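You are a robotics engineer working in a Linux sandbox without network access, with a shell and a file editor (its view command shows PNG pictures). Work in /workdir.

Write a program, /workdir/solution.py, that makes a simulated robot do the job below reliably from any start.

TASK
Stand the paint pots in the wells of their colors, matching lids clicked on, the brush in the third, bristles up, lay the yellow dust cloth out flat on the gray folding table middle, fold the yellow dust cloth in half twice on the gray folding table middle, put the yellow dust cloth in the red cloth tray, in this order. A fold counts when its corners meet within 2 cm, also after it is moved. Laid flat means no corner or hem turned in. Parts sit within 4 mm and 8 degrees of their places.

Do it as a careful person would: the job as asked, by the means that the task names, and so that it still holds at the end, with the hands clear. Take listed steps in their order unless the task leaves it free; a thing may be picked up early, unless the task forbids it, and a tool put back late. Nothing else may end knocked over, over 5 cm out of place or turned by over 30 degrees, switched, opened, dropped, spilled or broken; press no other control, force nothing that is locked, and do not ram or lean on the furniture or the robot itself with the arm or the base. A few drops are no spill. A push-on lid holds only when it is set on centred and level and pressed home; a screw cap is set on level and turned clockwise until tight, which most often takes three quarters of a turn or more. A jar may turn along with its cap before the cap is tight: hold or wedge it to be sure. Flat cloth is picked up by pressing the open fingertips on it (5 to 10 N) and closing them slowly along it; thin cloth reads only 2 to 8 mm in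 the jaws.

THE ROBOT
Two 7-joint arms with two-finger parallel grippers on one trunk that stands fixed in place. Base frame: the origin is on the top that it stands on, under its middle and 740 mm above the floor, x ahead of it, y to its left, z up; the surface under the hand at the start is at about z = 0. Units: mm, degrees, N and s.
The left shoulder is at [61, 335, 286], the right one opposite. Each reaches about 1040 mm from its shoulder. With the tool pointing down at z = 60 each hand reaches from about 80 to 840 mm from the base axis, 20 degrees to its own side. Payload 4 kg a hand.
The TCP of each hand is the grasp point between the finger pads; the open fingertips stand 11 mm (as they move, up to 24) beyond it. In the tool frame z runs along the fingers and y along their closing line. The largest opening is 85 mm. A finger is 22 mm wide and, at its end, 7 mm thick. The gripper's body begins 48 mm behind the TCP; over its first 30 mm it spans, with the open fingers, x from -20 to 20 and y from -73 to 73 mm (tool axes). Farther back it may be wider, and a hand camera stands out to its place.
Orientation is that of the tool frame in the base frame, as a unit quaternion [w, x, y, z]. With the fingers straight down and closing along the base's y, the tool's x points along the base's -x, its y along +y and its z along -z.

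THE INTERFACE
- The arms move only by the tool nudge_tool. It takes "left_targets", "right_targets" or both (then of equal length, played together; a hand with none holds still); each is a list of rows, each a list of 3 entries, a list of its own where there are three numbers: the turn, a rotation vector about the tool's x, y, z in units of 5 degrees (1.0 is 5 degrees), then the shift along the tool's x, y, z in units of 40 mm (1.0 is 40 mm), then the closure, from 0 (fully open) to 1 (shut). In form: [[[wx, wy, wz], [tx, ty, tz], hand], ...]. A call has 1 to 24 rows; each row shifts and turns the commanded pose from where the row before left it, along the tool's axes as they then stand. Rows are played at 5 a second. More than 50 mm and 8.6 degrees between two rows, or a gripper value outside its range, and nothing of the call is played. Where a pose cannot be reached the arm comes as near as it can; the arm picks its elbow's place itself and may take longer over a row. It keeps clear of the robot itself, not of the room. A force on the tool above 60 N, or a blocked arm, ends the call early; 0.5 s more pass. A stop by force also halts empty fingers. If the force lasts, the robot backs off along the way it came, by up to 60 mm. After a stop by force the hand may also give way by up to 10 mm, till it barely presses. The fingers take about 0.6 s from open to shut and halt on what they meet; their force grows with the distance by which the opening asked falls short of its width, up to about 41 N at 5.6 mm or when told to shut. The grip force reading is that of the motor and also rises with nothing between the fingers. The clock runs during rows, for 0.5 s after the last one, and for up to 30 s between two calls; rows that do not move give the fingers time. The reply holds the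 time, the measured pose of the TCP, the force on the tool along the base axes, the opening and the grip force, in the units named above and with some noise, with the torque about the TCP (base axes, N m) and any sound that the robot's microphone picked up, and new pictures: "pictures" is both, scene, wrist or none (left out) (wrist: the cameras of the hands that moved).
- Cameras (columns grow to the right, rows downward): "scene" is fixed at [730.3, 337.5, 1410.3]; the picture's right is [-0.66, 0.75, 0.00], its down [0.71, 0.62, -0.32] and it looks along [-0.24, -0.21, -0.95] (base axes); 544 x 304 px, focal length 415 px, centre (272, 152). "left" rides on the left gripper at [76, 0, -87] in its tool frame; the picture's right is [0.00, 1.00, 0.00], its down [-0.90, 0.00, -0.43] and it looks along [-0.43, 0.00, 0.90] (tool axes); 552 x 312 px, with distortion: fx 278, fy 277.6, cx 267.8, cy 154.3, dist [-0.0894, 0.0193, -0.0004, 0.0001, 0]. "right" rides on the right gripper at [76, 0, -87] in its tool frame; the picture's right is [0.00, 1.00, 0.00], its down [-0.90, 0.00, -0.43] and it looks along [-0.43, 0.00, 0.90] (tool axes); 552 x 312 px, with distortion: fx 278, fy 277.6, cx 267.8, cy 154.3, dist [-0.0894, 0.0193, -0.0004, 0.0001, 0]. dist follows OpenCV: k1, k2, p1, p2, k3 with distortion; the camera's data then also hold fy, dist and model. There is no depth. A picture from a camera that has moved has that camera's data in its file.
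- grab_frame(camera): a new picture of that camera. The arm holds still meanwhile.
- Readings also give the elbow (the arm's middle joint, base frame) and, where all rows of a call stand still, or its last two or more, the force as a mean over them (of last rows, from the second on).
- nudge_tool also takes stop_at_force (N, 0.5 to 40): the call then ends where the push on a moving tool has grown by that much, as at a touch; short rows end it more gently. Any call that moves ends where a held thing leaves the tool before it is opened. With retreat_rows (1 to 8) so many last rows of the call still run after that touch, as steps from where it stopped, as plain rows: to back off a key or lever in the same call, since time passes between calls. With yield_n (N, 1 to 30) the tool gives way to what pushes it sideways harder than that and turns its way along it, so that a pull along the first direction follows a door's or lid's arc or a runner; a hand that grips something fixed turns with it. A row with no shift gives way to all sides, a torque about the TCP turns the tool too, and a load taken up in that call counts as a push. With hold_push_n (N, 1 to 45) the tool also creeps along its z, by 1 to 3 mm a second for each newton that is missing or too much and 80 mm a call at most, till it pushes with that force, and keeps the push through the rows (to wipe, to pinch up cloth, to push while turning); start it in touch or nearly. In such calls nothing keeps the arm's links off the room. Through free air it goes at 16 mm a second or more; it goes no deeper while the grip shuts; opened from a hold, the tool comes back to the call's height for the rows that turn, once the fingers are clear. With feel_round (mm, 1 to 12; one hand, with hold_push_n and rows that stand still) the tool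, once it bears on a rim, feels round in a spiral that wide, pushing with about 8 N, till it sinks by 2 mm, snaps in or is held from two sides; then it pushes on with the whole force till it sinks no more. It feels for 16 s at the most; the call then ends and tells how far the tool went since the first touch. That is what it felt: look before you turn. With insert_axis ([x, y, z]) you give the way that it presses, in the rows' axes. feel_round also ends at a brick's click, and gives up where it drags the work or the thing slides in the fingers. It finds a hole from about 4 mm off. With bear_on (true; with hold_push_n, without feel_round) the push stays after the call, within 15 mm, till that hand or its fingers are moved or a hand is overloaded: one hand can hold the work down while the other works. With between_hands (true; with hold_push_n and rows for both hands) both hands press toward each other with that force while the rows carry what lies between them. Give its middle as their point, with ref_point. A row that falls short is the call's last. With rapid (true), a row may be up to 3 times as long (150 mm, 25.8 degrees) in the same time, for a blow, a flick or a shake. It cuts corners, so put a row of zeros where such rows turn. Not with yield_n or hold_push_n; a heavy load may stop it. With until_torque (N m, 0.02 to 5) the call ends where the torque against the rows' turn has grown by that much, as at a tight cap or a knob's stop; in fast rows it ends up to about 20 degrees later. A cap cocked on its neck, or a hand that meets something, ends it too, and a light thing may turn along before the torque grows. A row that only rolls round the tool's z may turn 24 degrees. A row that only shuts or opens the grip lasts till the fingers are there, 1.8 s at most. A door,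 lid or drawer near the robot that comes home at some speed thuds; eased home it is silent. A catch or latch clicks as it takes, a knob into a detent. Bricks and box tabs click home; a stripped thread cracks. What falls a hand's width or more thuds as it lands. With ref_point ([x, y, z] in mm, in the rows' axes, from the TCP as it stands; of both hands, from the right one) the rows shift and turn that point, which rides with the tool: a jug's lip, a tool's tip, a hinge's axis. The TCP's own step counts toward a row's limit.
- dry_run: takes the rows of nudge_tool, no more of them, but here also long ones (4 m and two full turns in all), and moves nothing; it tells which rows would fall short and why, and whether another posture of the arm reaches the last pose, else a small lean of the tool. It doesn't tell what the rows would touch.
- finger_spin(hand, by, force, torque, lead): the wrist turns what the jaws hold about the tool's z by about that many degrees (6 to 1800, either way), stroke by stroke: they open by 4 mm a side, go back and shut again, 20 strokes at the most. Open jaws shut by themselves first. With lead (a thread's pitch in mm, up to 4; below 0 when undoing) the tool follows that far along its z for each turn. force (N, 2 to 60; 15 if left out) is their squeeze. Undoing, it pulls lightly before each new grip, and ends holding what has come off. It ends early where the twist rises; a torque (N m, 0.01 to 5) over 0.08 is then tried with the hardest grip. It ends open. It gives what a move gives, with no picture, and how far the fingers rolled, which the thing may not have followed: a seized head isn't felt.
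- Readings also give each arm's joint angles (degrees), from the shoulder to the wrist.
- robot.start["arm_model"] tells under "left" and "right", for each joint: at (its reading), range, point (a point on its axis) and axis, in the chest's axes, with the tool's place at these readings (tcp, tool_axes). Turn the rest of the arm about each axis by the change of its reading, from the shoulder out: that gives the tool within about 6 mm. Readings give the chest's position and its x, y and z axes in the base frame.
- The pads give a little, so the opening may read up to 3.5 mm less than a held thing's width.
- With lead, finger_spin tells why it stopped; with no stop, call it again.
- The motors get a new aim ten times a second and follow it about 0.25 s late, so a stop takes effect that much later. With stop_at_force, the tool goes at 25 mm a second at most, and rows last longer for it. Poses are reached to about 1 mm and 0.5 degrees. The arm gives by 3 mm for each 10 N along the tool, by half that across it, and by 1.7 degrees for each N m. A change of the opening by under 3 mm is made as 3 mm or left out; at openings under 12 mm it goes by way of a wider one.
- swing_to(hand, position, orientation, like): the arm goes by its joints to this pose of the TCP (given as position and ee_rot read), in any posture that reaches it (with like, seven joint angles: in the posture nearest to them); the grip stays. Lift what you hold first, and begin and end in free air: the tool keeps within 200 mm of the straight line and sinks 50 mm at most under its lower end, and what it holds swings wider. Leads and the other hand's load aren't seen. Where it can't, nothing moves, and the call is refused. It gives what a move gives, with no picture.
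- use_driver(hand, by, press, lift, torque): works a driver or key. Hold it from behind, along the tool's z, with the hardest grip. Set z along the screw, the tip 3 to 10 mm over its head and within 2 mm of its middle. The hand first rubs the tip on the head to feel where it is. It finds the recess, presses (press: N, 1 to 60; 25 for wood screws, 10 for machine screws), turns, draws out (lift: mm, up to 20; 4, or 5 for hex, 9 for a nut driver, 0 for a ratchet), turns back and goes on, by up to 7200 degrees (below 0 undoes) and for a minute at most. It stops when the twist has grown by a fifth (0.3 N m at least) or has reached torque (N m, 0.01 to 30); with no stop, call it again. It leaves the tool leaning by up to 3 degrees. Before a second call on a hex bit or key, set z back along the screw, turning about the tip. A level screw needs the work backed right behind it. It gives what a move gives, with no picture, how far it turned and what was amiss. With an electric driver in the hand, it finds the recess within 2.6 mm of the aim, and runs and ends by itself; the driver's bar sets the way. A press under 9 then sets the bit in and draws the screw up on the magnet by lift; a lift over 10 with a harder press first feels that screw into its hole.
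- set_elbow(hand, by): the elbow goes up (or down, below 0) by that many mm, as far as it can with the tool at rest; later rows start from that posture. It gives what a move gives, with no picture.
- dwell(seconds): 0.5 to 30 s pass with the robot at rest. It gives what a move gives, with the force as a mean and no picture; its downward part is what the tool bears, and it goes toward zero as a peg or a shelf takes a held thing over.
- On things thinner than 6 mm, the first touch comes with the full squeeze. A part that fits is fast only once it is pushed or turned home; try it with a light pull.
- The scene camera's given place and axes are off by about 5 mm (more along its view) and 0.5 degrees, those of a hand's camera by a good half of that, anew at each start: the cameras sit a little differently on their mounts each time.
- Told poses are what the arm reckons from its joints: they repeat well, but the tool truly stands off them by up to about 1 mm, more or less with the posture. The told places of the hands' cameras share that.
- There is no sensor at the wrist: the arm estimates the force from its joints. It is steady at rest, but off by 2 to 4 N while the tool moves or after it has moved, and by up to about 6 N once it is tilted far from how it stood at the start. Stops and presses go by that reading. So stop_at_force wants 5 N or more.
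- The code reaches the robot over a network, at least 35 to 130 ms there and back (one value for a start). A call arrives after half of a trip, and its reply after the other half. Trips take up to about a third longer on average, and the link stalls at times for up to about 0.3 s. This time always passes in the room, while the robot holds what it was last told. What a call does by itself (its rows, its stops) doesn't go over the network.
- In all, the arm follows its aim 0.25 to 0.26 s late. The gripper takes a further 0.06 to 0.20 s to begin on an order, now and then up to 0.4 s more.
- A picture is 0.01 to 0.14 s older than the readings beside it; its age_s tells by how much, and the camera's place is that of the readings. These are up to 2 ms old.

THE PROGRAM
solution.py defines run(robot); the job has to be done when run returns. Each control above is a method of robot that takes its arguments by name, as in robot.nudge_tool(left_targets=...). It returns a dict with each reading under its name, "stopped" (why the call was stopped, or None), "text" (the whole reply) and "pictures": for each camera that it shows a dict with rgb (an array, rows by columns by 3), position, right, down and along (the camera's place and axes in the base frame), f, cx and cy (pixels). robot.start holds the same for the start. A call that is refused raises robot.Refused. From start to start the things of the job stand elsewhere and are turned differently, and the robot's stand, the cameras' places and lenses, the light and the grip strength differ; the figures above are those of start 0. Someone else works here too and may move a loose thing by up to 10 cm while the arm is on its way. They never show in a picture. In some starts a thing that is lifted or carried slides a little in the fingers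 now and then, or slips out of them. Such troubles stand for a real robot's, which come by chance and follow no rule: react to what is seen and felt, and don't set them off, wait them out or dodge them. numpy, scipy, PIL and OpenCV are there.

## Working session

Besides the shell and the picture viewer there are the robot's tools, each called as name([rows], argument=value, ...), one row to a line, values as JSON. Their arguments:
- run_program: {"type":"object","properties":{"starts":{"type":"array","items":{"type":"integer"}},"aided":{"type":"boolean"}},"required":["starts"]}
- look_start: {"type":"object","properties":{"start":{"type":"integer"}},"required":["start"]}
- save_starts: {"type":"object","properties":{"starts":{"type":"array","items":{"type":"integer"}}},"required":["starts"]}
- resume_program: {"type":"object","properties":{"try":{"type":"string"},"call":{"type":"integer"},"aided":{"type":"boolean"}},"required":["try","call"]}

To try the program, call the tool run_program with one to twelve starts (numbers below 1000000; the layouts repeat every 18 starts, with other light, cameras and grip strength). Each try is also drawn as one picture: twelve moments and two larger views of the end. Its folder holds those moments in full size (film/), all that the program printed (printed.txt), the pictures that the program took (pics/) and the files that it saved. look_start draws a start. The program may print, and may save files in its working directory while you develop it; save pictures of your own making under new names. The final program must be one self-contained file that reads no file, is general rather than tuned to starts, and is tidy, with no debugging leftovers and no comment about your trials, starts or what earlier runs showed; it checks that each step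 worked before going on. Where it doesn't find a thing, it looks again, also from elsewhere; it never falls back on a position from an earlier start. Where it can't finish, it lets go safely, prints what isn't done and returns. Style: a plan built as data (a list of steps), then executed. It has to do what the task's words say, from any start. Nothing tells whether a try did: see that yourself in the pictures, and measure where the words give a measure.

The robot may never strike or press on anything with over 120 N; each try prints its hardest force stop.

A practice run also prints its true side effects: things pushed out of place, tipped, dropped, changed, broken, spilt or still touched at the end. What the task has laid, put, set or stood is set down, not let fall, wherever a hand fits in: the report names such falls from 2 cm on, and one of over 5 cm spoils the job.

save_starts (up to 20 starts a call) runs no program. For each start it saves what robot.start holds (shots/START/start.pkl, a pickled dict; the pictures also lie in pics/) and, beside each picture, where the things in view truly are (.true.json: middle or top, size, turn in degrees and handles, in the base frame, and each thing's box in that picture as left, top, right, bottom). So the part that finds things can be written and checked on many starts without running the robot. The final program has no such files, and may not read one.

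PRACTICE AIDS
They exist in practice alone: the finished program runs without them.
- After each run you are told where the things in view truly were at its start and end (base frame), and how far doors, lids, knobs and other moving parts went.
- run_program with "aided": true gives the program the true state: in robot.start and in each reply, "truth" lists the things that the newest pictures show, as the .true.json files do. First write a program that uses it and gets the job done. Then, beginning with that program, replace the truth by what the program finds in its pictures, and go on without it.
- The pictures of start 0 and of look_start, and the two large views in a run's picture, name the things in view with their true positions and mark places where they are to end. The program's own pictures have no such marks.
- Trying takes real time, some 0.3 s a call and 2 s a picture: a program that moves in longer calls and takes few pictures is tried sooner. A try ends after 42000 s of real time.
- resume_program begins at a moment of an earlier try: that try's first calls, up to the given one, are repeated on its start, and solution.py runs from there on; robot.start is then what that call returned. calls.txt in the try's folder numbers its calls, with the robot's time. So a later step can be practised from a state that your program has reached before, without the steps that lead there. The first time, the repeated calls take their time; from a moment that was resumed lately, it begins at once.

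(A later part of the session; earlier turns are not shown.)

```bash
cd /workdir; cat src/e_parts.py src/i_main.py
```

```text
# ---------------------------------------------------------------- looking about

SURVEY = (((430, 330), 450, 0), ((640, 300), 450, 0), ((540, 20), 430, -20))
FURTHER = (((560, 440), 340, 30), ((700, 160), 340, -10), ((340, 400), 340, 20), ((400, 130), 340, -20),
           ((700, 420), 340, 10), ((480, -120), 380, -40), ((260, 60), 400, -20))
HALF_TABLE = np.array([540.0, 450.0])


class Scene:
    """What the left hand's camera has shown of the table and the things on it."""

    def __init__(self, body):
        self.body, self.hand = body, body.left
        self.mount, self.gray = np.zeros(6), None
        self.holder, self.tray = Holder(), Tray()
        self.parts = {part.name: part for part in (
            Pot("cream pot", "cream"), Pot("green pot", "green"), Lid("cream lid", "cream"), Lid("green lid", "green"),
            Brush("brush", "handle"))}
        self.seated, self.heap, self.middle = [], [], None
        body.things = self.blocks

    def blocks(self, without=()):
        things = [thing for thing in (self.holder, self.tray, *self.parts.values()) if thing not in without]
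        return [piece for thing in things if thing.xy is not None for piece in thing.blocks] + self.heap

    def shoot(self, hand=None):
        hand = hand or self.hand
        picture = self.body.robot.grab_frame(camera=hand.side)["pictures"][hand.side]
        view = View(picture, hand.opening, self.mount * (hand is self.hand), np.ones(3) if self.gray is None else self.gray)
        if self.gray is None:
            colours = view.plan(0, view.place, 150, 5)[1].reshape(-1, 3)
            shade, red, blue = np.median(colours, 0)
            self.gray = np.exp(shade + np.array([red, 0, blue]))
            view.balance(self.gray)
        return view

    def look(self, xy, height, yaw=None, tilt=CAMERA_TILT, ahead=0.0):
        """A picture from above with this place so far ahead of its middle, taken in an easy pose near the one asked for."""
        hand = self.hand
        yaw = hand.outward(xy) / 2 if yaw is None else yaw
        options = np.array(list(itertools.product((0, -25, 25, -50, 50, -80, 80), (0, -8, 8, -16, 16, -24), (0, -40))))
        poses = np.array([view_pose(xy[:2] - heading(yaw + turn) * ahead, height + lower, yaw + turn, tilt + more)
                          for turn, more, lower in options])
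        costs = self.body.rate({hand: poses[:, None]}) + ((options / [50, 12, 40]) ** 2).sum(1)
        self.body.travel({hand: poses[np.argmin(costs)]})
        self.body.play(Path(hand).wait(1))
        return self.shoot()

    def follow_holder(self, view):
        seen = self.holder.find(view)
        for part in self.seated if seen else ():
            part.xy = self.holder.well(part.colour)
        return seen

    def assign(self, parts, views, near, reach, foot=0.0):
        """Seeks these parts round a place, no two of them on one spot; gives those that were found."""
        grid = np.mgrid[-reach:reach:4.0, -reach:reach:4.0].reshape(2, -1).T + near[:2]
        taken = [piece for thing in (self.holder, *self.parts.values()) if thing not in parts and thing.xy is not None
                 and not (foot and thing is self.holder) for piece in thing.blocks]
        grid = grid[plan_gap(grid, np.array(taken)).min(1) > 6] if taken else grid
        options = [[(score, xy) for score, xy in sightings(part, views, grid, foot) if score > part.LEAST_MATCH]
                   + [(0.0, None)] for part in parts]

        def worth(choice):
            places = [xy for _, xy in choice if xy is not None]
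            return sum(score for score, _ in choice) - any(apart(a, b) < 32 for a, b in itertools.combinations(places, 2))

        found = []
        for part, (_, xy) in zip(parts, max(itertools.product(*options), key=worth)):
            if xy is not None:
                part.xy, part.foot = xy, foot
                found.append(part)
        return found

    def mark_heap(self, views):
        """Notes where the crumpled cloth lies, to keep clear of it."""
        cells = np.zeros((0, 2))
        for view in views:
            grid, colours, seen = view.plan(10, (320, 80), 360, 6)
            cells = np.vstack([cells, grid[opened((likeness(colours, "yellow") > 0.4) & seen, 1)]])
        spots, counts = np.unique(np.round(cells / 45) * 45, axis=0, return_counts=True)
        self.heap = [block(xy, xy, 20, 35) for xy in spots[counts > 30]]

    def survey(self):
        """Finds the table's edges and all that stands on it, and learns how the camera sits."""
        body, parts = self.body, list(self.parts.values())
        body.travel({self.hand: view_pose(*SURVEY[0]), body.right: body.rest_pose(body.right)})
        views, calibrated = [], False
        for count, spot in enumerate(SURVEY + FURTHER, 1):
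            views.append(self.look(*spot))
            for box in (self.holder, self.tray):
                if box.xy is None or apart(box.xy, views[-1].place) < 200:
                    box.find(views[-1], views[-1].place, 400)
            if count < len(SURVEY) or self.holder.xy is None:
                continue
            if not calibrated:
                calibrated = self.calibrate()
                for view in views:
                    view.mount(self.mount)
            edges = table_edge(views, 0, (100, 480)), table_edge(views, 1, (280, 680))
            if len(self.assign(parts, views, np.array([520, 200]), 420)) == len(parts) and None not in edges \
                    and self.tray.xy is not None:
                break
        if self.holder.xy is None or None in edges:
            raise Trouble("the pot holder or the table's edges were not found")
        self.middle = np.array(edges) - HALF_TABLE
        body.table = table_top(edges[1])
        self.mark_heap(views)

    def calibrate(self):
        """Learns how the camera sits from pictures of the holder from four sides."""
        views = []
        for yaw, height, tilt in ((-100, 250, 20), (-10, 240, 25), (80, 250, 20), (10, 250, 5)):
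            views.append(self.look(self.holder.xy, height, yaw, tilt))
            self.holder.find(views[-1])
        mount, miss = self.holder.calibrate(views)
        if miss < 1.5:
            self.mount = mount
            views[-1].mount(mount)
            self.holder.find(views[-1])
        return miss < 1.5

    def seek(self, part):
        """Looks for a loose part: where it was last known, and then all over the table."""
        views, was = [], part.xy
        for spot in (((was, 330),) if was is not None else ()) + SURVEY + FURTHER:
            views.append(self.look(*spot))
            if apart(views[-1].place, self.holder.xy) < 160:
                self.follow_holder(views[-1])
            loose = [other for other in self.parts.values() if other not in self.seated
                     and (other is part or other.xy is not None and apart(other.xy, views[-1].place) < 200)]
            for foot in (0.0, self.holder.TOP):
                near, reach = (self.holder.xy, 100) if foot else (views[-1].place, 400)
                if part in self.assign([part] if foot else loose, views[-1:], near, reach, foot):
                    return
        raise Trouble(f"the {part.name} was not found")


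# ---------------------------------------------------------------- handling pots, lids and the brush

class PartHandler:
    """The left hand's work with things that stand."""

    def __init__(self, scene):
        self.scene, self.body, self.hand = scene, scene.body, scene.hand
        self.grasp = None                                   # the held part's foot and axis, in the tool's axes

    @staticmethod
    def held_at(part, xy, foot, yaw, lean, room=0.0):
        """The hand's pose when the part stands so in its fingers, which are open by some room."""
        p = tip_pose(xy, foot + part.GRIP + 11 * math.sin(math.radians(abs(lean))), yaw, heading(yaw) * lean, part.WIDTH)
        return moved(p, heading(yaw) * math.tan(math.radians(lean)) * min(12.0, (part.HEIGHT - part.GRIP) / 2),
                     opening=min(FULL_OPEN, part.WIDTH + room))

    def seat(self, part):
        """Where a part belongs: the place, the height of the rim that it has to pass, and that of its underside."""
        holder = self.scene.holder
        if isinstance(part, Lid):
            return self.pot_of(part).xy, holder.FLOOR + Pot.HEIGHT, holder.FLOOR + Pot.HEIGHT - Lid.DEPTH
        return holder.well(part.colour), holder.TOP, holder.FLOOR

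    def pot_of(self, lid):
        return self.scene.parts[f"{lid.colour} pot"]

    def others(self, part):
        return self.scene.blocks([part, self.pot_of(part)] if isinstance(part, Lid) else [part])

    def holds(self, part):
        """The cheapest way to hold a part from where it stands to its seat: two headings and a lean."""
        hand, leans, row = self.hand, (0, -7, 7, -14, 14, -22, 22, -30, 30), self.scene.holder.yaw
        goal, _, floor = self.seat(part)
        picks = hand.outward(part.xy) + np.arange(-135, 136, 15)
        places = np.array([yaw + turn for yaw in hand.yaws(goal, row) for turn in (0, -20, 20)])
        costs = []
        for xy, foot, yaws, room, back in ((part.xy, part.foot, picks, 26, 0), (goal, floor, places, 14, 45)):
            lows = [self.held_at(part, xy, foot, yaw, lean, room) for lean in leans for yaw in yaws]
            ways = [[moved(low, -heading(low[3]) * back, 110 - back), moved(low, dz=25), low] for low in lows]
            costs.append(Rehearsal(hand, ways, [self.body.table] + self.others(part), steps=1).cost.reshape(len(leans), -1))
        total = costs[0][:, :, None] + costs[1][:, None] + (np.array(leans)[:, None, None] / 7) ** 2 \
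            + ((picks[:, None] - places) / 120) ** 2 + ((picks[:, None] - hand.aim[3]) / 150) ** 2 \
            + (wrap(places - row) / 25) ** 2
        lean, pick, place = np.unravel_index(np.argmin(total), total.shape)
        if total.min() >= FORBIDDEN:
            raise Trouble(f"no way to hold the {part.name}")
        return picks[pick], places[place], leans[lean]

    def still_there(self, part, within):
        """Measures a part that stands under the hand; tells whether it was near where it was thought to be."""
        view, was = self.scene.shoot(), part.xy
        place, share = part.fit(view, part.place)
        if share < 0.55 and self.scene.assign([part], [view], was, 140, part.foot):
            place, share = part.fit(view, part.place)
        if share < 0.45:
            raise Trouble(f"the {part.name} is not where it was")
        part.xy = place[:2]
        return apart(part.xy, was) < within

    def pick(self, part):
        """Closes the fingers on a part; gives the heading with which to set it down."""
        body, hand = self.body, self.hand
        for _ in range(4):
            yaw, end_yaw, lean = self.holds(part)

            def low(room=26):
                return self.held_at(part, part.xy, part.foot, yaw, lean, room)

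            body.travel({hand: moved(low(FULL_OPEN), dz=max(105, part.HEIGHT + 35) - part.GRIP)})
            if not self.still_there(part, 12):
                continue
            body.play(Path(hand).to(moved(low(), dz=part.HEIGHT - part.GRIP + 14)).wait(1))
            if not self.still_there(part, 8):
                continue
            body.play(Path(hand).to(moved(low(), dz=part.HEIGHT - part.GRIP + 6)))
            if body.play(Path(hand).to(low(), speed=25), stop_at_force=12) or not self.still_there(part, 3):
                body.play(Path(hand).up(part.HEIGHT + 20, speed=120))
                continue
            body.play(Path(hand).grip(part.WIDTH - part.SQUEEZE, 2).wait(2))
            if abs(hand.opening - part.WIDTH) > 3:
                raise Trouble(f"the fingers missed the {part.name}")
            self.note_grasp(part.place)
            return end_yaw
        raise Trouble(f"the {part.name} could not be reached")

    def note_grasp(self, place):
        upward = Rotation.from_rotvec(place[3:], degrees=True).apply((0, 0, 1))
        self.grasp = np.array([place[:3] - self.hand.pose[:3], upward]) @ axes_of(self.hand.pose)

    def held_place(self):
        foot, upward = self.grasp @ axes_of(self.hand.pose).T
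        tilt = unit(np.cross((0, 0, 1), upward)) * math.degrees(math.acos(min(1.0, upward[2])))
        return np.r_[self.hand.pose[:3] + foot, tilt]

    def upright_at(self, xy, foot, yaw):
        """The pose with this heading in which the held part stands upright at a place."""
        axes = Rotation.from_rotvec(-self.held_place()[3:], degrees=True).as_matrix() @ axes_of(self.hand.pose)
        turn = yaw - pose_of(np.zeros(3), axes, yaw, 0)[3]
        axes = Rotation.from_rotvec((0, 0, turn), degrees=True).as_matrix() @ axes
        return pose_of(np.r_[xy, foot] - axes @ self.grasp[0], axes, yaw, self.hand.aim[6])

    def carry(self, part, hover, foot):
        """Takes the held part, low and round the other things, to a pose in which its underside is this high."""
        start, ways, extra = self.hand.aim, [], []
        side, lifted = np.r_[unit(across(hover - start)), np.zeros(5)], self.held_place()[2] + 20
        for low, bow in itertools.product((24, 52, 88, 124), (0, -50, 50, -100, 100, -160, 160)):
            keys = start + np.outer([0, 0, 0.35, 0.7, 1, 1], hover - start) + np.outer([0, 0, bow, bow, 0, 0], side)
            keys[1:5, 2] = hover[2] - foot + np.maximum(low, [lifted, lifted, foot, foot])
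            ways.append(keys), extra.append(low / 30 + abs(bow) / 80)
        ways, others = np.array(ways), np.array(self.scene.blocks([part]))
        steps = ways[:, 1:-1, None] + np.diff(ways[:, 1:], axis=1)[:, :, None] * np.linspace(0, 1, 9)[:, None]
        steps = steps.reshape(len(ways), -1, 7)
        above = steps[..., 2:3] - hover[2] + foot - others[:, 5]
        room = np.maximum(plan_gap(steps, others) - part.WIDTH / 2, above * 0.7)
        cost = Rehearsal(self.hand, ways, [self.body.table, *others], from_here=True).cost + extra \
            + 3 * squeeze(room.min((1, 2)), 6, 20)
        way = ways[np.argmin(cost) if cost.min() < FORBIDDEN else -7]
        self.move(part, Path(self.hand).to(way[1], speed=90).through([way[2:]], 130).wait(1))

    def move(self, part, path):
        if self.body.play(path) or self.hand.opening < part.WIDTH - 3:
            part.xy, part.foot = self.hand.pose[:2], 0.0
            raise Trouble(f"the {part.name} slipped from the fingers")

    def sight(self, part):
        """Measures, in one picture, how the part lies in the fingers and where its seat is; tells whether the seat showed."""
        scene, axes = self.scene, axes_of(self.hand.pose)
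        view, was = scene.shoot(), self.held_place()
        slides = [np.r_[axes[:, i] * size, 0, 0, 0] for i, size in enumerate((4, 0.3, 4))]
        place, share = part.fit(view, was, np.array(slides[::2] + [slides[1], np.r_[0, 0, 0, axes[:, 1] * 2]]), search=(3, 5.4))
        if share > 0.45:
            change = place - was
            change[3:] *= np.linalg.norm(change[3:]) > 2.5
            self.note_grasp(was + change * (0.5 if np.linalg.norm(change) < 2 else 1))
        seen = scene.follow_holder(view)
        if isinstance(part, Lid):
            pot = self.pot_of(part)
            place, share = pot.fit(view, pot.place, hidden=scene.holder.TOP - scene.holder.FLOOR)
            seen = share > 0.5
            pot.xy = place[:2] if seen else pot.xy
        return seen

    def insert(self, part, yaw):
        """Lowers the held part onto its seat, looking anew each time that it stops on the rim."""
        body, hand = self.body, self.hand
        for offset in ((0, 0), (0, 0), (0, 0), (1.2, 0), (-1.2, 0), (0, 1.2), (0, -1.2)):
            goal, rim, floor = self.seat(part)
            self.carry(part, self.upright_at(goal - heading(yaw) * (part.WIDTH / 2 + 20), rim + 30, yaw), rim + 30)
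            if not self.sight(part):
                self.move(part, Path(hand).up(130).wait(1))
                self.sight(part)
                continue
            if apart(goal, self.seat(part)[0]) > 10:
                continue
            goal = self.seat(part)[0] + offset
            self.move(part, Path(hand).to(self.upright_at(goal, rim + 22, yaw), speed=110)
                      .to(self.upright_at(goal, rim + 5, yaw), speed=70).wait(1))
            body.heard = ""
            for _ in range(2):
                body.play(Path(hand).to(self.upright_at(goal, floor - 4, yaw), speed=20), stop_at_force=6)
                body.play(Path(hand).wait(1))
                if self.held_place()[2] < floor + (rim - floor) * 0.55 or "snap" in body.heard:
                    return
                if self.held_place()[2] < rim + 1.5:
                    break
            self.move(part, Path(hand).up(14, speed=70))
        raise Trouble(f"the {part.name} does not go into its place")

    def release(self, part):
        self.body.play(Path(self.hand).grip(part.WIDTH + 14, 2).wait(1))
        self.body.play(Path(self.hand).up(max(60, part.HEIGHT - part.GRIP + 20), speed=120).wait(1))
        self.grasp = None

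    def click_home(self, lid):
        """Presses on the middle of a lid, harder and harder, till it snaps."""
        body, hand = self.body, self.hand
        top = tip_pose(lid.xy, lid.foot + lid.HEIGHT + 7, hand.aim[3], hand.aim[4:6])
        body.play(Path(hand).grip(0, 2).to(top, speed=120))
        body.play(Path(hand).up(-14, speed=20), stop_at_force=8)
        for force in (20, 33, 45):
            if "snap" not in body.heard:
                body.play(Path(hand).wait(8), hold_push_n=force)
        if "snap" not in body.heard:
            body.play(Path(hand).up(-2.5, rows=4).wait(2))
        body.play(Path(hand).up(20, speed=50).up(45).grip(lid.WIDTH + 14, 2))
        return "snap" in body.heard

    def sits(self, part):
        """Whether a picture shows the part on its seat."""
        view = self.scene.shoot()
        place, share = part.fit(view, part.place, hidden=self.scene.holder.TOP - part.foot)
        self.scene.follow_holder(view)
        return share > 0.4 and apart(place, self.scene.holder.well(part.colour)) < 3.5

    def put_down(self, part):
        """Stands a part that is still held on a free spot of the table."""
        spots = self.scene.holder.xy + np.mgrid[-200:61:20, 100:301:20].reshape(2, -1).T
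        spot = spots[np.argmax(np.minimum(plan_gap(spots, np.array(self.scene.blocks([part]))).min(1), 80))]
        self.carry(part, self.upright_at(spot, 30, self.hand.aim[3]), 30)
        self.body.play(Path(self.hand).up(-45, speed=25), stop_at_force=6)
        part.xy, part.foot = spot, 0.0

    def fit_in(self, name):
        """Takes a part to its seat; raises Trouble where several tries have failed."""
        scene, hand, part = self.scene, self.hand, self.scene.parts[name]
        if isinstance(part, Lid) and self.pot_of(part) not in scene.seated:
            raise Trouble("its pot is not in the well")
        for attempt in range(5):
            try:
                if attempt or part.xy is None:
                    self.recover(part)
                self.insert(part, self.pick(part))
                part.xy, _, part.foot = self.seat(part)
                self.release(part)
                if isinstance(part, Lid) and "snap" not in self.body.heard and not self.click_home(part):
                    raise Trouble("the lid did not click")
                if not self.sits(part):
                    raise Trouble(f"the {name} does not sit in its place")
                scene.seated.append(part)
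                return
            except Trouble as trouble:
                print(f"{name}: {trouble}")
                if self.grasp is not None and hand.opening > part.WIDTH - 2.5:
                    with contextlib.suppress(Trouble):
                        self.put_down(part)
                self.release(part)
        raise Trouble("all tries failed")

    def recover(self, part):
        """Finds a part again, on its seat or elsewhere."""
        if part.xy is not None and part.foot > 1:
            view = self.scene.look(part.xy, 240)
            self.scene.follow_holder(view)
            if part.fit(view, part.place, hidden=self.scene.holder.TOP - part.foot)[1] > 0.55:
                return
        self.scene.seek(part)


# ---------------------------------------------------------------- the job

@dataclasses.dataclass
class Step:
    """A step of the job. Where it fails, the job goes on from the step that is named, or else from the next one."""
    words: str
    action: object
    back_to: str = None
    vital: bool = False


def make_plan(scene):
    parts, cloth = PartHandler(scene), ClothWork(scene)
    flat = "lay the cloth out flat"
    return [Step("find the things", scene.survey, "find the things", vital=True),
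            *[Step(words, functools.partial(parts.fit_in, name)) for words, name in (
                ("stand the cream pot in its well", "cream pot"), ("stand the green pot in its well", "green pot"),
                ("click the cream lid on", "cream lid"), ("click the green lid on", "green lid"),
                ("stand the brush in the third well", "brush"))],
            Step(flat, cloth.lay_flat, flat, vital=True),
            Step("fold the cloth in half", cloth.fold_once, flat, vital=True),
            Step("press the crease", cloth.press_crease, flat, vital=True),
            Step("fold the cloth in half again", cloth.fold_again, flat, vital=True),
            Step("put the cloth in the tray", cloth.stow, flat, vital=True)]


def clear_away(body):
    """Lowers whatever the hands still hold, lets go and takes them up out of the way."""
    holding = [hand for hand in body.hands if hand.aim[6] < 5 and hand.opening > 0.8]
    with contextlib.suppress(Trouble, body.robot.Refused):
        if holding:
            height = min(tip_of(hand.aim)[2] for hand in holding)
            body.play(Path(*holding).up(min(-1, 20 - height), speed=25), stop_at_force=8)
    for hand in body.hands:
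        with contextlib.suppress(Trouble, body.robot.Refused):
            if hand.aim[6] < 40 or tip_of(hand.aim)[2] < SAFE_HEIGHT:
                body.play(Path(hand).grip(max(44, hand.aim[6]), 3).up(max(1, SAFE_HEIGHT - tip_of(hand.aim)[2])))


def execute(plan, body, repeats=20):
    """Goes through the plan; gives the steps that are not done."""
    index, undone = 0, []
    while index < len(plan):
        step = plan[index]
        try:
            step.action()
        except (Trouble, body.robot.Refused) as trouble:
            print(f"{step.words}: {trouble}")
            clear_away(body)
            if step.back_to and repeats:
                index, repeats = [other.words for other in plan].index(step.back_to), repeats - 1
                continue
            if step.vital:
                return undone + plan[index:]
            undone.append(step)
        index += 1
    return undone


def run(robot):
    body = Body(robot)
    undone = execute(make_plan(Scene(body)), body)
    clear_away(body)
    print("not done: " + "; ".join(step.words for step in undone) if undone else "all done")
```

```bash
cd /workdir; sed -n 50,118p src/b_plan.py; cat src/f_sheet.py
```

```text
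    """The least gap between two sets of balls, over all leading axes."""
    square = (a ** 2).sum(-1)[..., :, None] + (b ** 2).sum(-1)[..., None, :] - 2 * a @ np.swapaxes(b, -1, -2)
    return (np.sqrt(np.maximum(square, 0)) - a_radii[:, None] - b_radii).min((-1, -2))


def block(a, b, radius, height):
    """Something that stands on the table: a line in the plane, a radius round it, and its height."""
    return np.array([a[0], a[1], b[0], b[1], radius, height], float)


def table_top(left_edge):
    return block((-1e4, left_edge - 1e5), (1e4, left_edge - 1e5), 1e5, 0)


def plan_gap(xy, blocks):
    """How far each point lies from each block's outline, seen from above."""
    start, line = blocks[:, :2], blocks[:, 2:4] - blocks[:, :2]
    offset = np.asarray(xy)[..., None, :2] - start
    along = np.clip((offset * line).sum(-1) / np.maximum((line ** 2).sum(-1), 1e-9), 0, 1)
    return np.linalg.norm(offset - along[..., None] * line, axis=-1) - blocks[:, 4]


def block_gap(balls, radii, blocks):
    if not len(blocks):
        return np.full(balls.shape[:-2], 1e3)
    blocks = np.array(blocks)
    side, above = plan_gap(balls, blocks), balls[..., 2, None] - blocks[:, 5]
    gap = np.hypot(np.maximum(side, 0), np.maximum(above, 0)) + np.minimum(np.maximum(side, above), 0)
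    return (gap - radii[:, None]).min((-1, -2))


def squeeze(margin, hard, easy):
    """A cost that is nothing with an easy margin, 1 at the hard limit and forbidding beyond it."""
    short = np.maximum(easy - margin, 0) / (easy - hard)
    return np.where(margin < hard, FORBIDDEN * short, short ** 2)


def tightest(margins, hard, easy, leaving=False):
    """The cost of the least margin along the second axis. A way may leave a place that is too tight."""
    return squeeze(margins.min(1) + leaving * np.maximum(hard + 3 - margins[:, 0], 0), hard, easy)


LEANS = np.array([[(x, y) for y in range(-40, 41, 8)] for x in range(-32, 33, 8)], float)


def lean_strains(hand, tips, leans):
    """How hard it comes to the arm to have its fingertips at each place with each of that place's leans."""
    angle = np.radians(np.linalg.norm(leans, axis=-1, keepdims=True))
    back = np.concatenate([-np.radians(leans) * np.sinc(angle / np.pi), np.cos(angle)], -1)
    arm = tips[:, None, None] + back * (WRIST_TO_TCP + 24) - hand.model.shoulder
    span, aside = np.linalg.norm(arm, axis=-1), np.linalg.norm(arm[..., :2], axis=-1)
    trunk = gap_between(tips[:, None, None, None] + back[..., None, :] * np.array([[110.0], [220.0], [330.0]]),
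                        np.full(3, 52.0), TRUNK_BALLS[:9, :3], TRUNK_BALLS[:9, 3])
    return sum((np.maximum(short, 0) / scale) ** 2 for short, scale in (
        (280 - span, 14), (span - 695, 14), (190 - aside, 40), (35 - trunk, 12), (angle[..., 0] - 0.72, 0.03)))


def easy_leans(tips, wishes):
    """For each hand and place of its fingertips, a lean near the wished one that keeps the arm at ease.

    Hands that are near each other splay apart, and lean alike along the line between them."""
    first, last = (tips[hand][:, :2] for hand in (list(tips)[0], list(tips)[-1]))
    span = np.linalg.norm(last - first, axis=1)[:, None, None, None]
    line = np.where(span > 1, (last - first)[:, None, None] / np.maximum(span, 1), [1.0, 0.0])
    grid = LEANS[..., :1] * line + LEANS[..., 1:] * line[..., ::-1] * [-1, 1]
    costs, splays = {}, {}
    for hand, side in zip(tips, (1, -1)):
        splays[hand] = line * side * np.clip((160 - span) / 6, 0, 12) * (span > 1)
        costs[hand] = lean_strains(hand, tips[hand], grid + splays[hand]) \


# ---------------------------------------------------------------- seeing the cloth

CLOTH = np.array([333.0, 272.0])


def fit_line(points):
    """A point on the line through these points, its direction, and how far they stray from it."""
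    dx, dy, x, y = cv2.fitLine(np.float32(points), cv2.DIST_HUBER, 0.7, 0.01, 0.01)[:, 0].astype(float)
    along = np.array([dx, dy]) * np.sign(np.array([dx, dy]) @ (points[-1] - points[0]))
    return np.array([x, y]), along, float(np.std((points - (x, y)) @ across(along)))


def crossing(first, second):
    normal = across(second[1])
    return first[0] + first[1] * ((second[0] - first[0]) @ normal) / (first[1] @ normal + 1e-9)


def side_lengths(corners):
    return np.linalg.norm(np.roll(corners, -1, 0) - corners, axis=1)


def is_yellow(colours):
    red, blue = colours[..., 1], colours[..., 2]
    return (blue < -0.52) & (red < 0.6) & (red < -0.45 * blue)


def wings(view, hand, line):
    """How far a cloth that is pinched across its middle reaches along a line and against it: mostly, and at the most."""
    tip, out, aside, reaches = tip_of(hand.pose)[:2], np.arange(40.0, 190), np.arange(-44.0, 45, 2), []
    for way in (line, -line):
        places = tip + out[:, None] * way + aside[:, None, None] * across(line)
        colours, seen = view.at(np.dstack([places, np.full(places.shape[:2], 3.0)]))
        cloth = opened(is_yellow(colours) & seen, 1)
        ends = [out[row].max() for row in cloth if row.sum() > 50]
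        reaches.append(np.percentile(ends, (50, 92)) if len(ends) > 4 else (math.nan, math.nan))
    return np.array(reaches)


@dataclasses.dataclass(eq=False)
class Corner:
    """A point of the outline that may be one of the cloth's corners."""
    xy: np.ndarray
    sides: tuple                # the headings in which the outline leaves it, anticlockwise and clockwise
    index: int = 0
    trust: float = 1.0
    curled: bool = False        # whether its very tip is turned under


class Sheet:
    """The cloth as one picture shows it from above: its outline runs anticlockwise, a point to each mm."""

    def __init__(self, view, near, reach=330, z=2.0):
        self.grid, colours, seen = view.plan(z, near, reach, 1.0)
        self.shade = colours[..., 0]
        red, blue = colours[..., 1], colours[..., 2]
        yellow = is_yellow(colours) & seen
        sheen = (blue < -0.27) & (red < -0.5 * blue) & (red > 0) & (self.shade > 0) & seen
        sheen &= closed(yellow, 12) | closed(yellow | opened(sheen & ~yellow, 4), 5)
        found = blobs(opened(closed(yellow | sheen, 2), 2), 2500)
        if not found:
            raise Trouble("the cloth is not in sight")
        self.mask = ndimage.binary_fill_holes(found[0])
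        border = max(cv2.findContours(self.mask.astype(np.uint8), cv2.RETR_EXTERNAL, cv2.CHAIN_APPROX_NONE)[0], key=len)[:, 0]
        self.whole = ndimage.minimum_filter(seen, 9, mode="constant")[border[:, 1], border[:, 0]].mean() > 0.985
        points = ndimage.gaussian_filter1d(self.grid[border[:, 1], border[:, 0]], 1.5, axis=0, mode="wrap")
        points = points[::int(np.sign(cv2.contourArea(np.float32(points), True)))]
        run = np.r_[0, np.cumsum(np.linalg.norm(np.diff(points, axis=0), axis=1))]
        self.outline = np.array([np.interp(np.arange(run[-1]), run, column) for column in points.T]).T
        self.area, self.centre = float(self.mask.sum()), self.grid[self.mask].mean(0)

    def stretch(self, first, last):
        return self.outline.take(np.arange(first, last), 0, mode="wrap")

    def quad(self):
        """The four-sided figure that fits the outline; its first side is a long one."""
        box = rectangle(*box_round(self.outline))[::-1]
        box = np.roll(box, int(apart(box[0], box[1]) < apart(box[1], box[2])), 0)
        lines = []
        for a, b in zip(box, np.roll(box, -1, 0)):
            along, depth = ((self.outline - a) @ np.c_[unit(b - a), across(unit(b - a))]).T
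            mine = (depth < 45) & (along > 14) & (along < apart(a, b) - 14)
            lines.append(fit_line(self.outline[mine][np.argsort(along[mine])]) if mine.sum() > 20 else (a, unit(b - a)))
        return np.array([crossing(lines[i - 1], lines[i]) for i in range(4)])

    def strays(self):
        """How far the outline strays from its four-sided figure, in mm: along the sides, and at each corner."""
        quad = self.quad()
        sides = np.array([block(a, b, 0, 0) for a, b in zip(quad, np.roll(quad, 1, 0))])
        reach, off = np.linalg.norm(self.outline[:, None] - quad, axis=2), plan_gap(self.outline, sides).min(1)
        return off[reach.min(1) > 30].max(), np.maximum(reach.min(0) - 2, (off[:, None] * (reach <= 30)).max(0))

    def flaws(self, size):
        """How far the outline is from a rectangle of this size, in mm: in length, in width, along its sides, at its corners."""
        along, corners = self.strays()
        return np.r_[abs(side_lengths(self.quad()).reshape(2, 2) - size).max(0), along, corners.max()]

    def fits(self, size, *limits):
        return bool(np.all(self.flaws(size) < limits))

    @property
    def folded(self):
        """Whether it is small and square like a cloth that is folded."""
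        return self.area < 0.6 * np.prod(CLOTH) and self.area > 0.88 * np.prod(box_round(self.outline)[2:])

    def roughness(self, region):
        """The steepest changes of shade within a region, in per cent for each mm."""
        slopes = np.hypot(*np.gradient(cv2.GaussianBlur(self.shade, (0, 0), 1.8)))
        return 100 * float(np.percentile(slopes[region], 97)) if region.any() else math.inf

    def inside(self, margin):
        return cv2.distanceTransform(self.mask.astype(np.uint8), cv2.DIST_L2, 3) > margin

    def corners(self):
        """The outline's points that look most like a corner lying flat: sharp, square, straight-sided and smooth."""
        before, after = (np.roll(self.outline, step, 0) - self.outline for step in (14, -14))
        angles = np.degrees(np.arctan2(after[:, 0] * before[:, 1] - after[:, 1] * before[:, 0], (after * before).sum(1))) % 360
        inside, corners = self.inside(4), []
        for i in np.flatnonzero((angles == ndimage.minimum_filter1d(angles, 41, mode="wrap")) & (angles < 135)):
            first, second = fit_line(self.stretch(i - 30, i - 4)), fit_line(self.stretch(i + 5, i + 31))
            angle = 180 - wrap(bearing(second[1]) - bearing(first[1]))
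            blunt = min(apart(crossing(first, second), self.outline[i]), 8.0)
            inward = bearing(second[1] - first[1])
            rough = self.roughness(inside & (np.linalg.norm(self.grid - self.outline[i], axis=2) < 42))
            doubt = ((angle - 90) / 22) ** 2 + (max(0.0, blunt - 2) / 2.5) ** 2 + ((first[2] + second[2]) / 1.2) ** 2 \
                + min(3.0, (rough / 2.5) ** 2)
            corners.append(Corner(self.outline[i] - heading(inward) * min(blunt, 2.5),
                                  (bearing(second[1]), bearing(-first[1])), i, math.exp(-doubt / 2)))
        return sorted(corners, key=lambda corner: -corner.trust)

    def hem_end(self, index, last):
        """A plain point of the outline, to stand in for the first or the last corner of a hem."""
        along = bearing(fit_line(self.stretch(index - 15, index + 16))[1]) + 90 * last
        return Corner(self.outline[index % len(self.outline)], (along, along + 90), index, 0.04)

    def hems(self):
        """Stretches of the outline that may each be one hem: how likely that is, its two ends, and its true length."""
        corners, round_it, hems = self.corners()[:6], len(self.outline), []
        pairs = list(itertools.permutations(corners, 2))
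        for corner in corners[:3]:
            pairs += [(corner, self.hem_end(corner.index + 220, True)), (self.hem_end(corner.index - 220, False), corner)]
        sides = (self.quad() - np.roll(self.quad(), 1, 0)) * (self.area > 0.65 * np.prod(CLOTH))
        before, after = (np.roll(self.outline, step, 0) for step in (40, -40))
        chords = (after - before) / np.linalg.norm(after - before, axis=1, keepdims=True)
        dents = ((self.outline - before) * chords[:, ::-1] * [-1, 1]).sum(1)
        for a, b in pairs:
            gap, length = apart(a.xy, b.xy), (b.index - a.index) % round_it
            if gap < 110 or length > 420:
                continue
            side = CLOTH[int(length < 305 and abs(sides @ unit(b.xy - a.xy)).max() < 292)]
            dent = max(0.0, dents.take(np.arange(a.index + 25, a.index + length - 25), mode="wrap").max() - 3)
            between = max([0.0] + [corner.trust for corner in corners if 20 < (corner.index - a.index) % round_it < length - 20])
            worth = math.sqrt(max(a.trust, 0.005) * max(b.trust, 0.005)) * min(1.0, length / 200) ** 2 \
                + 0.3 * math.exp(-((gap - side) / 16) ** 2) * (length < gap * 1.04 and a in corners and b in corners)
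            worth *= (1.0 if side == CLOTH[1] else 0.6 * math.exp(-(max(0, length - 345) / 30) ** 2)) \
                / (1 + (dent / 9) ** 2) / (1 + (between / 0.25) ** 2)
            hems.append((worth, a, b, side if min(a.trust, b.trust) > 0.1 and length > 160 else min(side, length)))
        return [hem for hem in hems if hem[3] > 210]

    def curled_hems(self, held):
        """Where the cloth lies open but for the tip of a corner, other than the ones last held: the hems that end there."""
        quad = self.quad()
        quad, flaws = (values[::int(np.sign(cv2.contourArea(np.float32(quad), True)))] for values in (quad, self.strays()[1]))
        corners = [Corner(xy, (bearing(quad[(i + 1) % 4] - xy), bearing(quad[i - 1] - xy)),
                          curled=flaw > 8.5 and all(apart(xy, other) > 70 for other in held))
                   for i, (xy, flaw) in enumerate(zip(quad, flaws))]
        return [((0.4, 1.0)[short] * (a.curled + b.curled), a, b, CLOTH[short]) for a, b in zip(corners, corners[1:] + corners[:1])
                for short in [int(apart(a.xy, b.xy) < 295)] if (a.curled or b.curled) and self.fits(CLOTH, 22, 16, 12, 28)]
```

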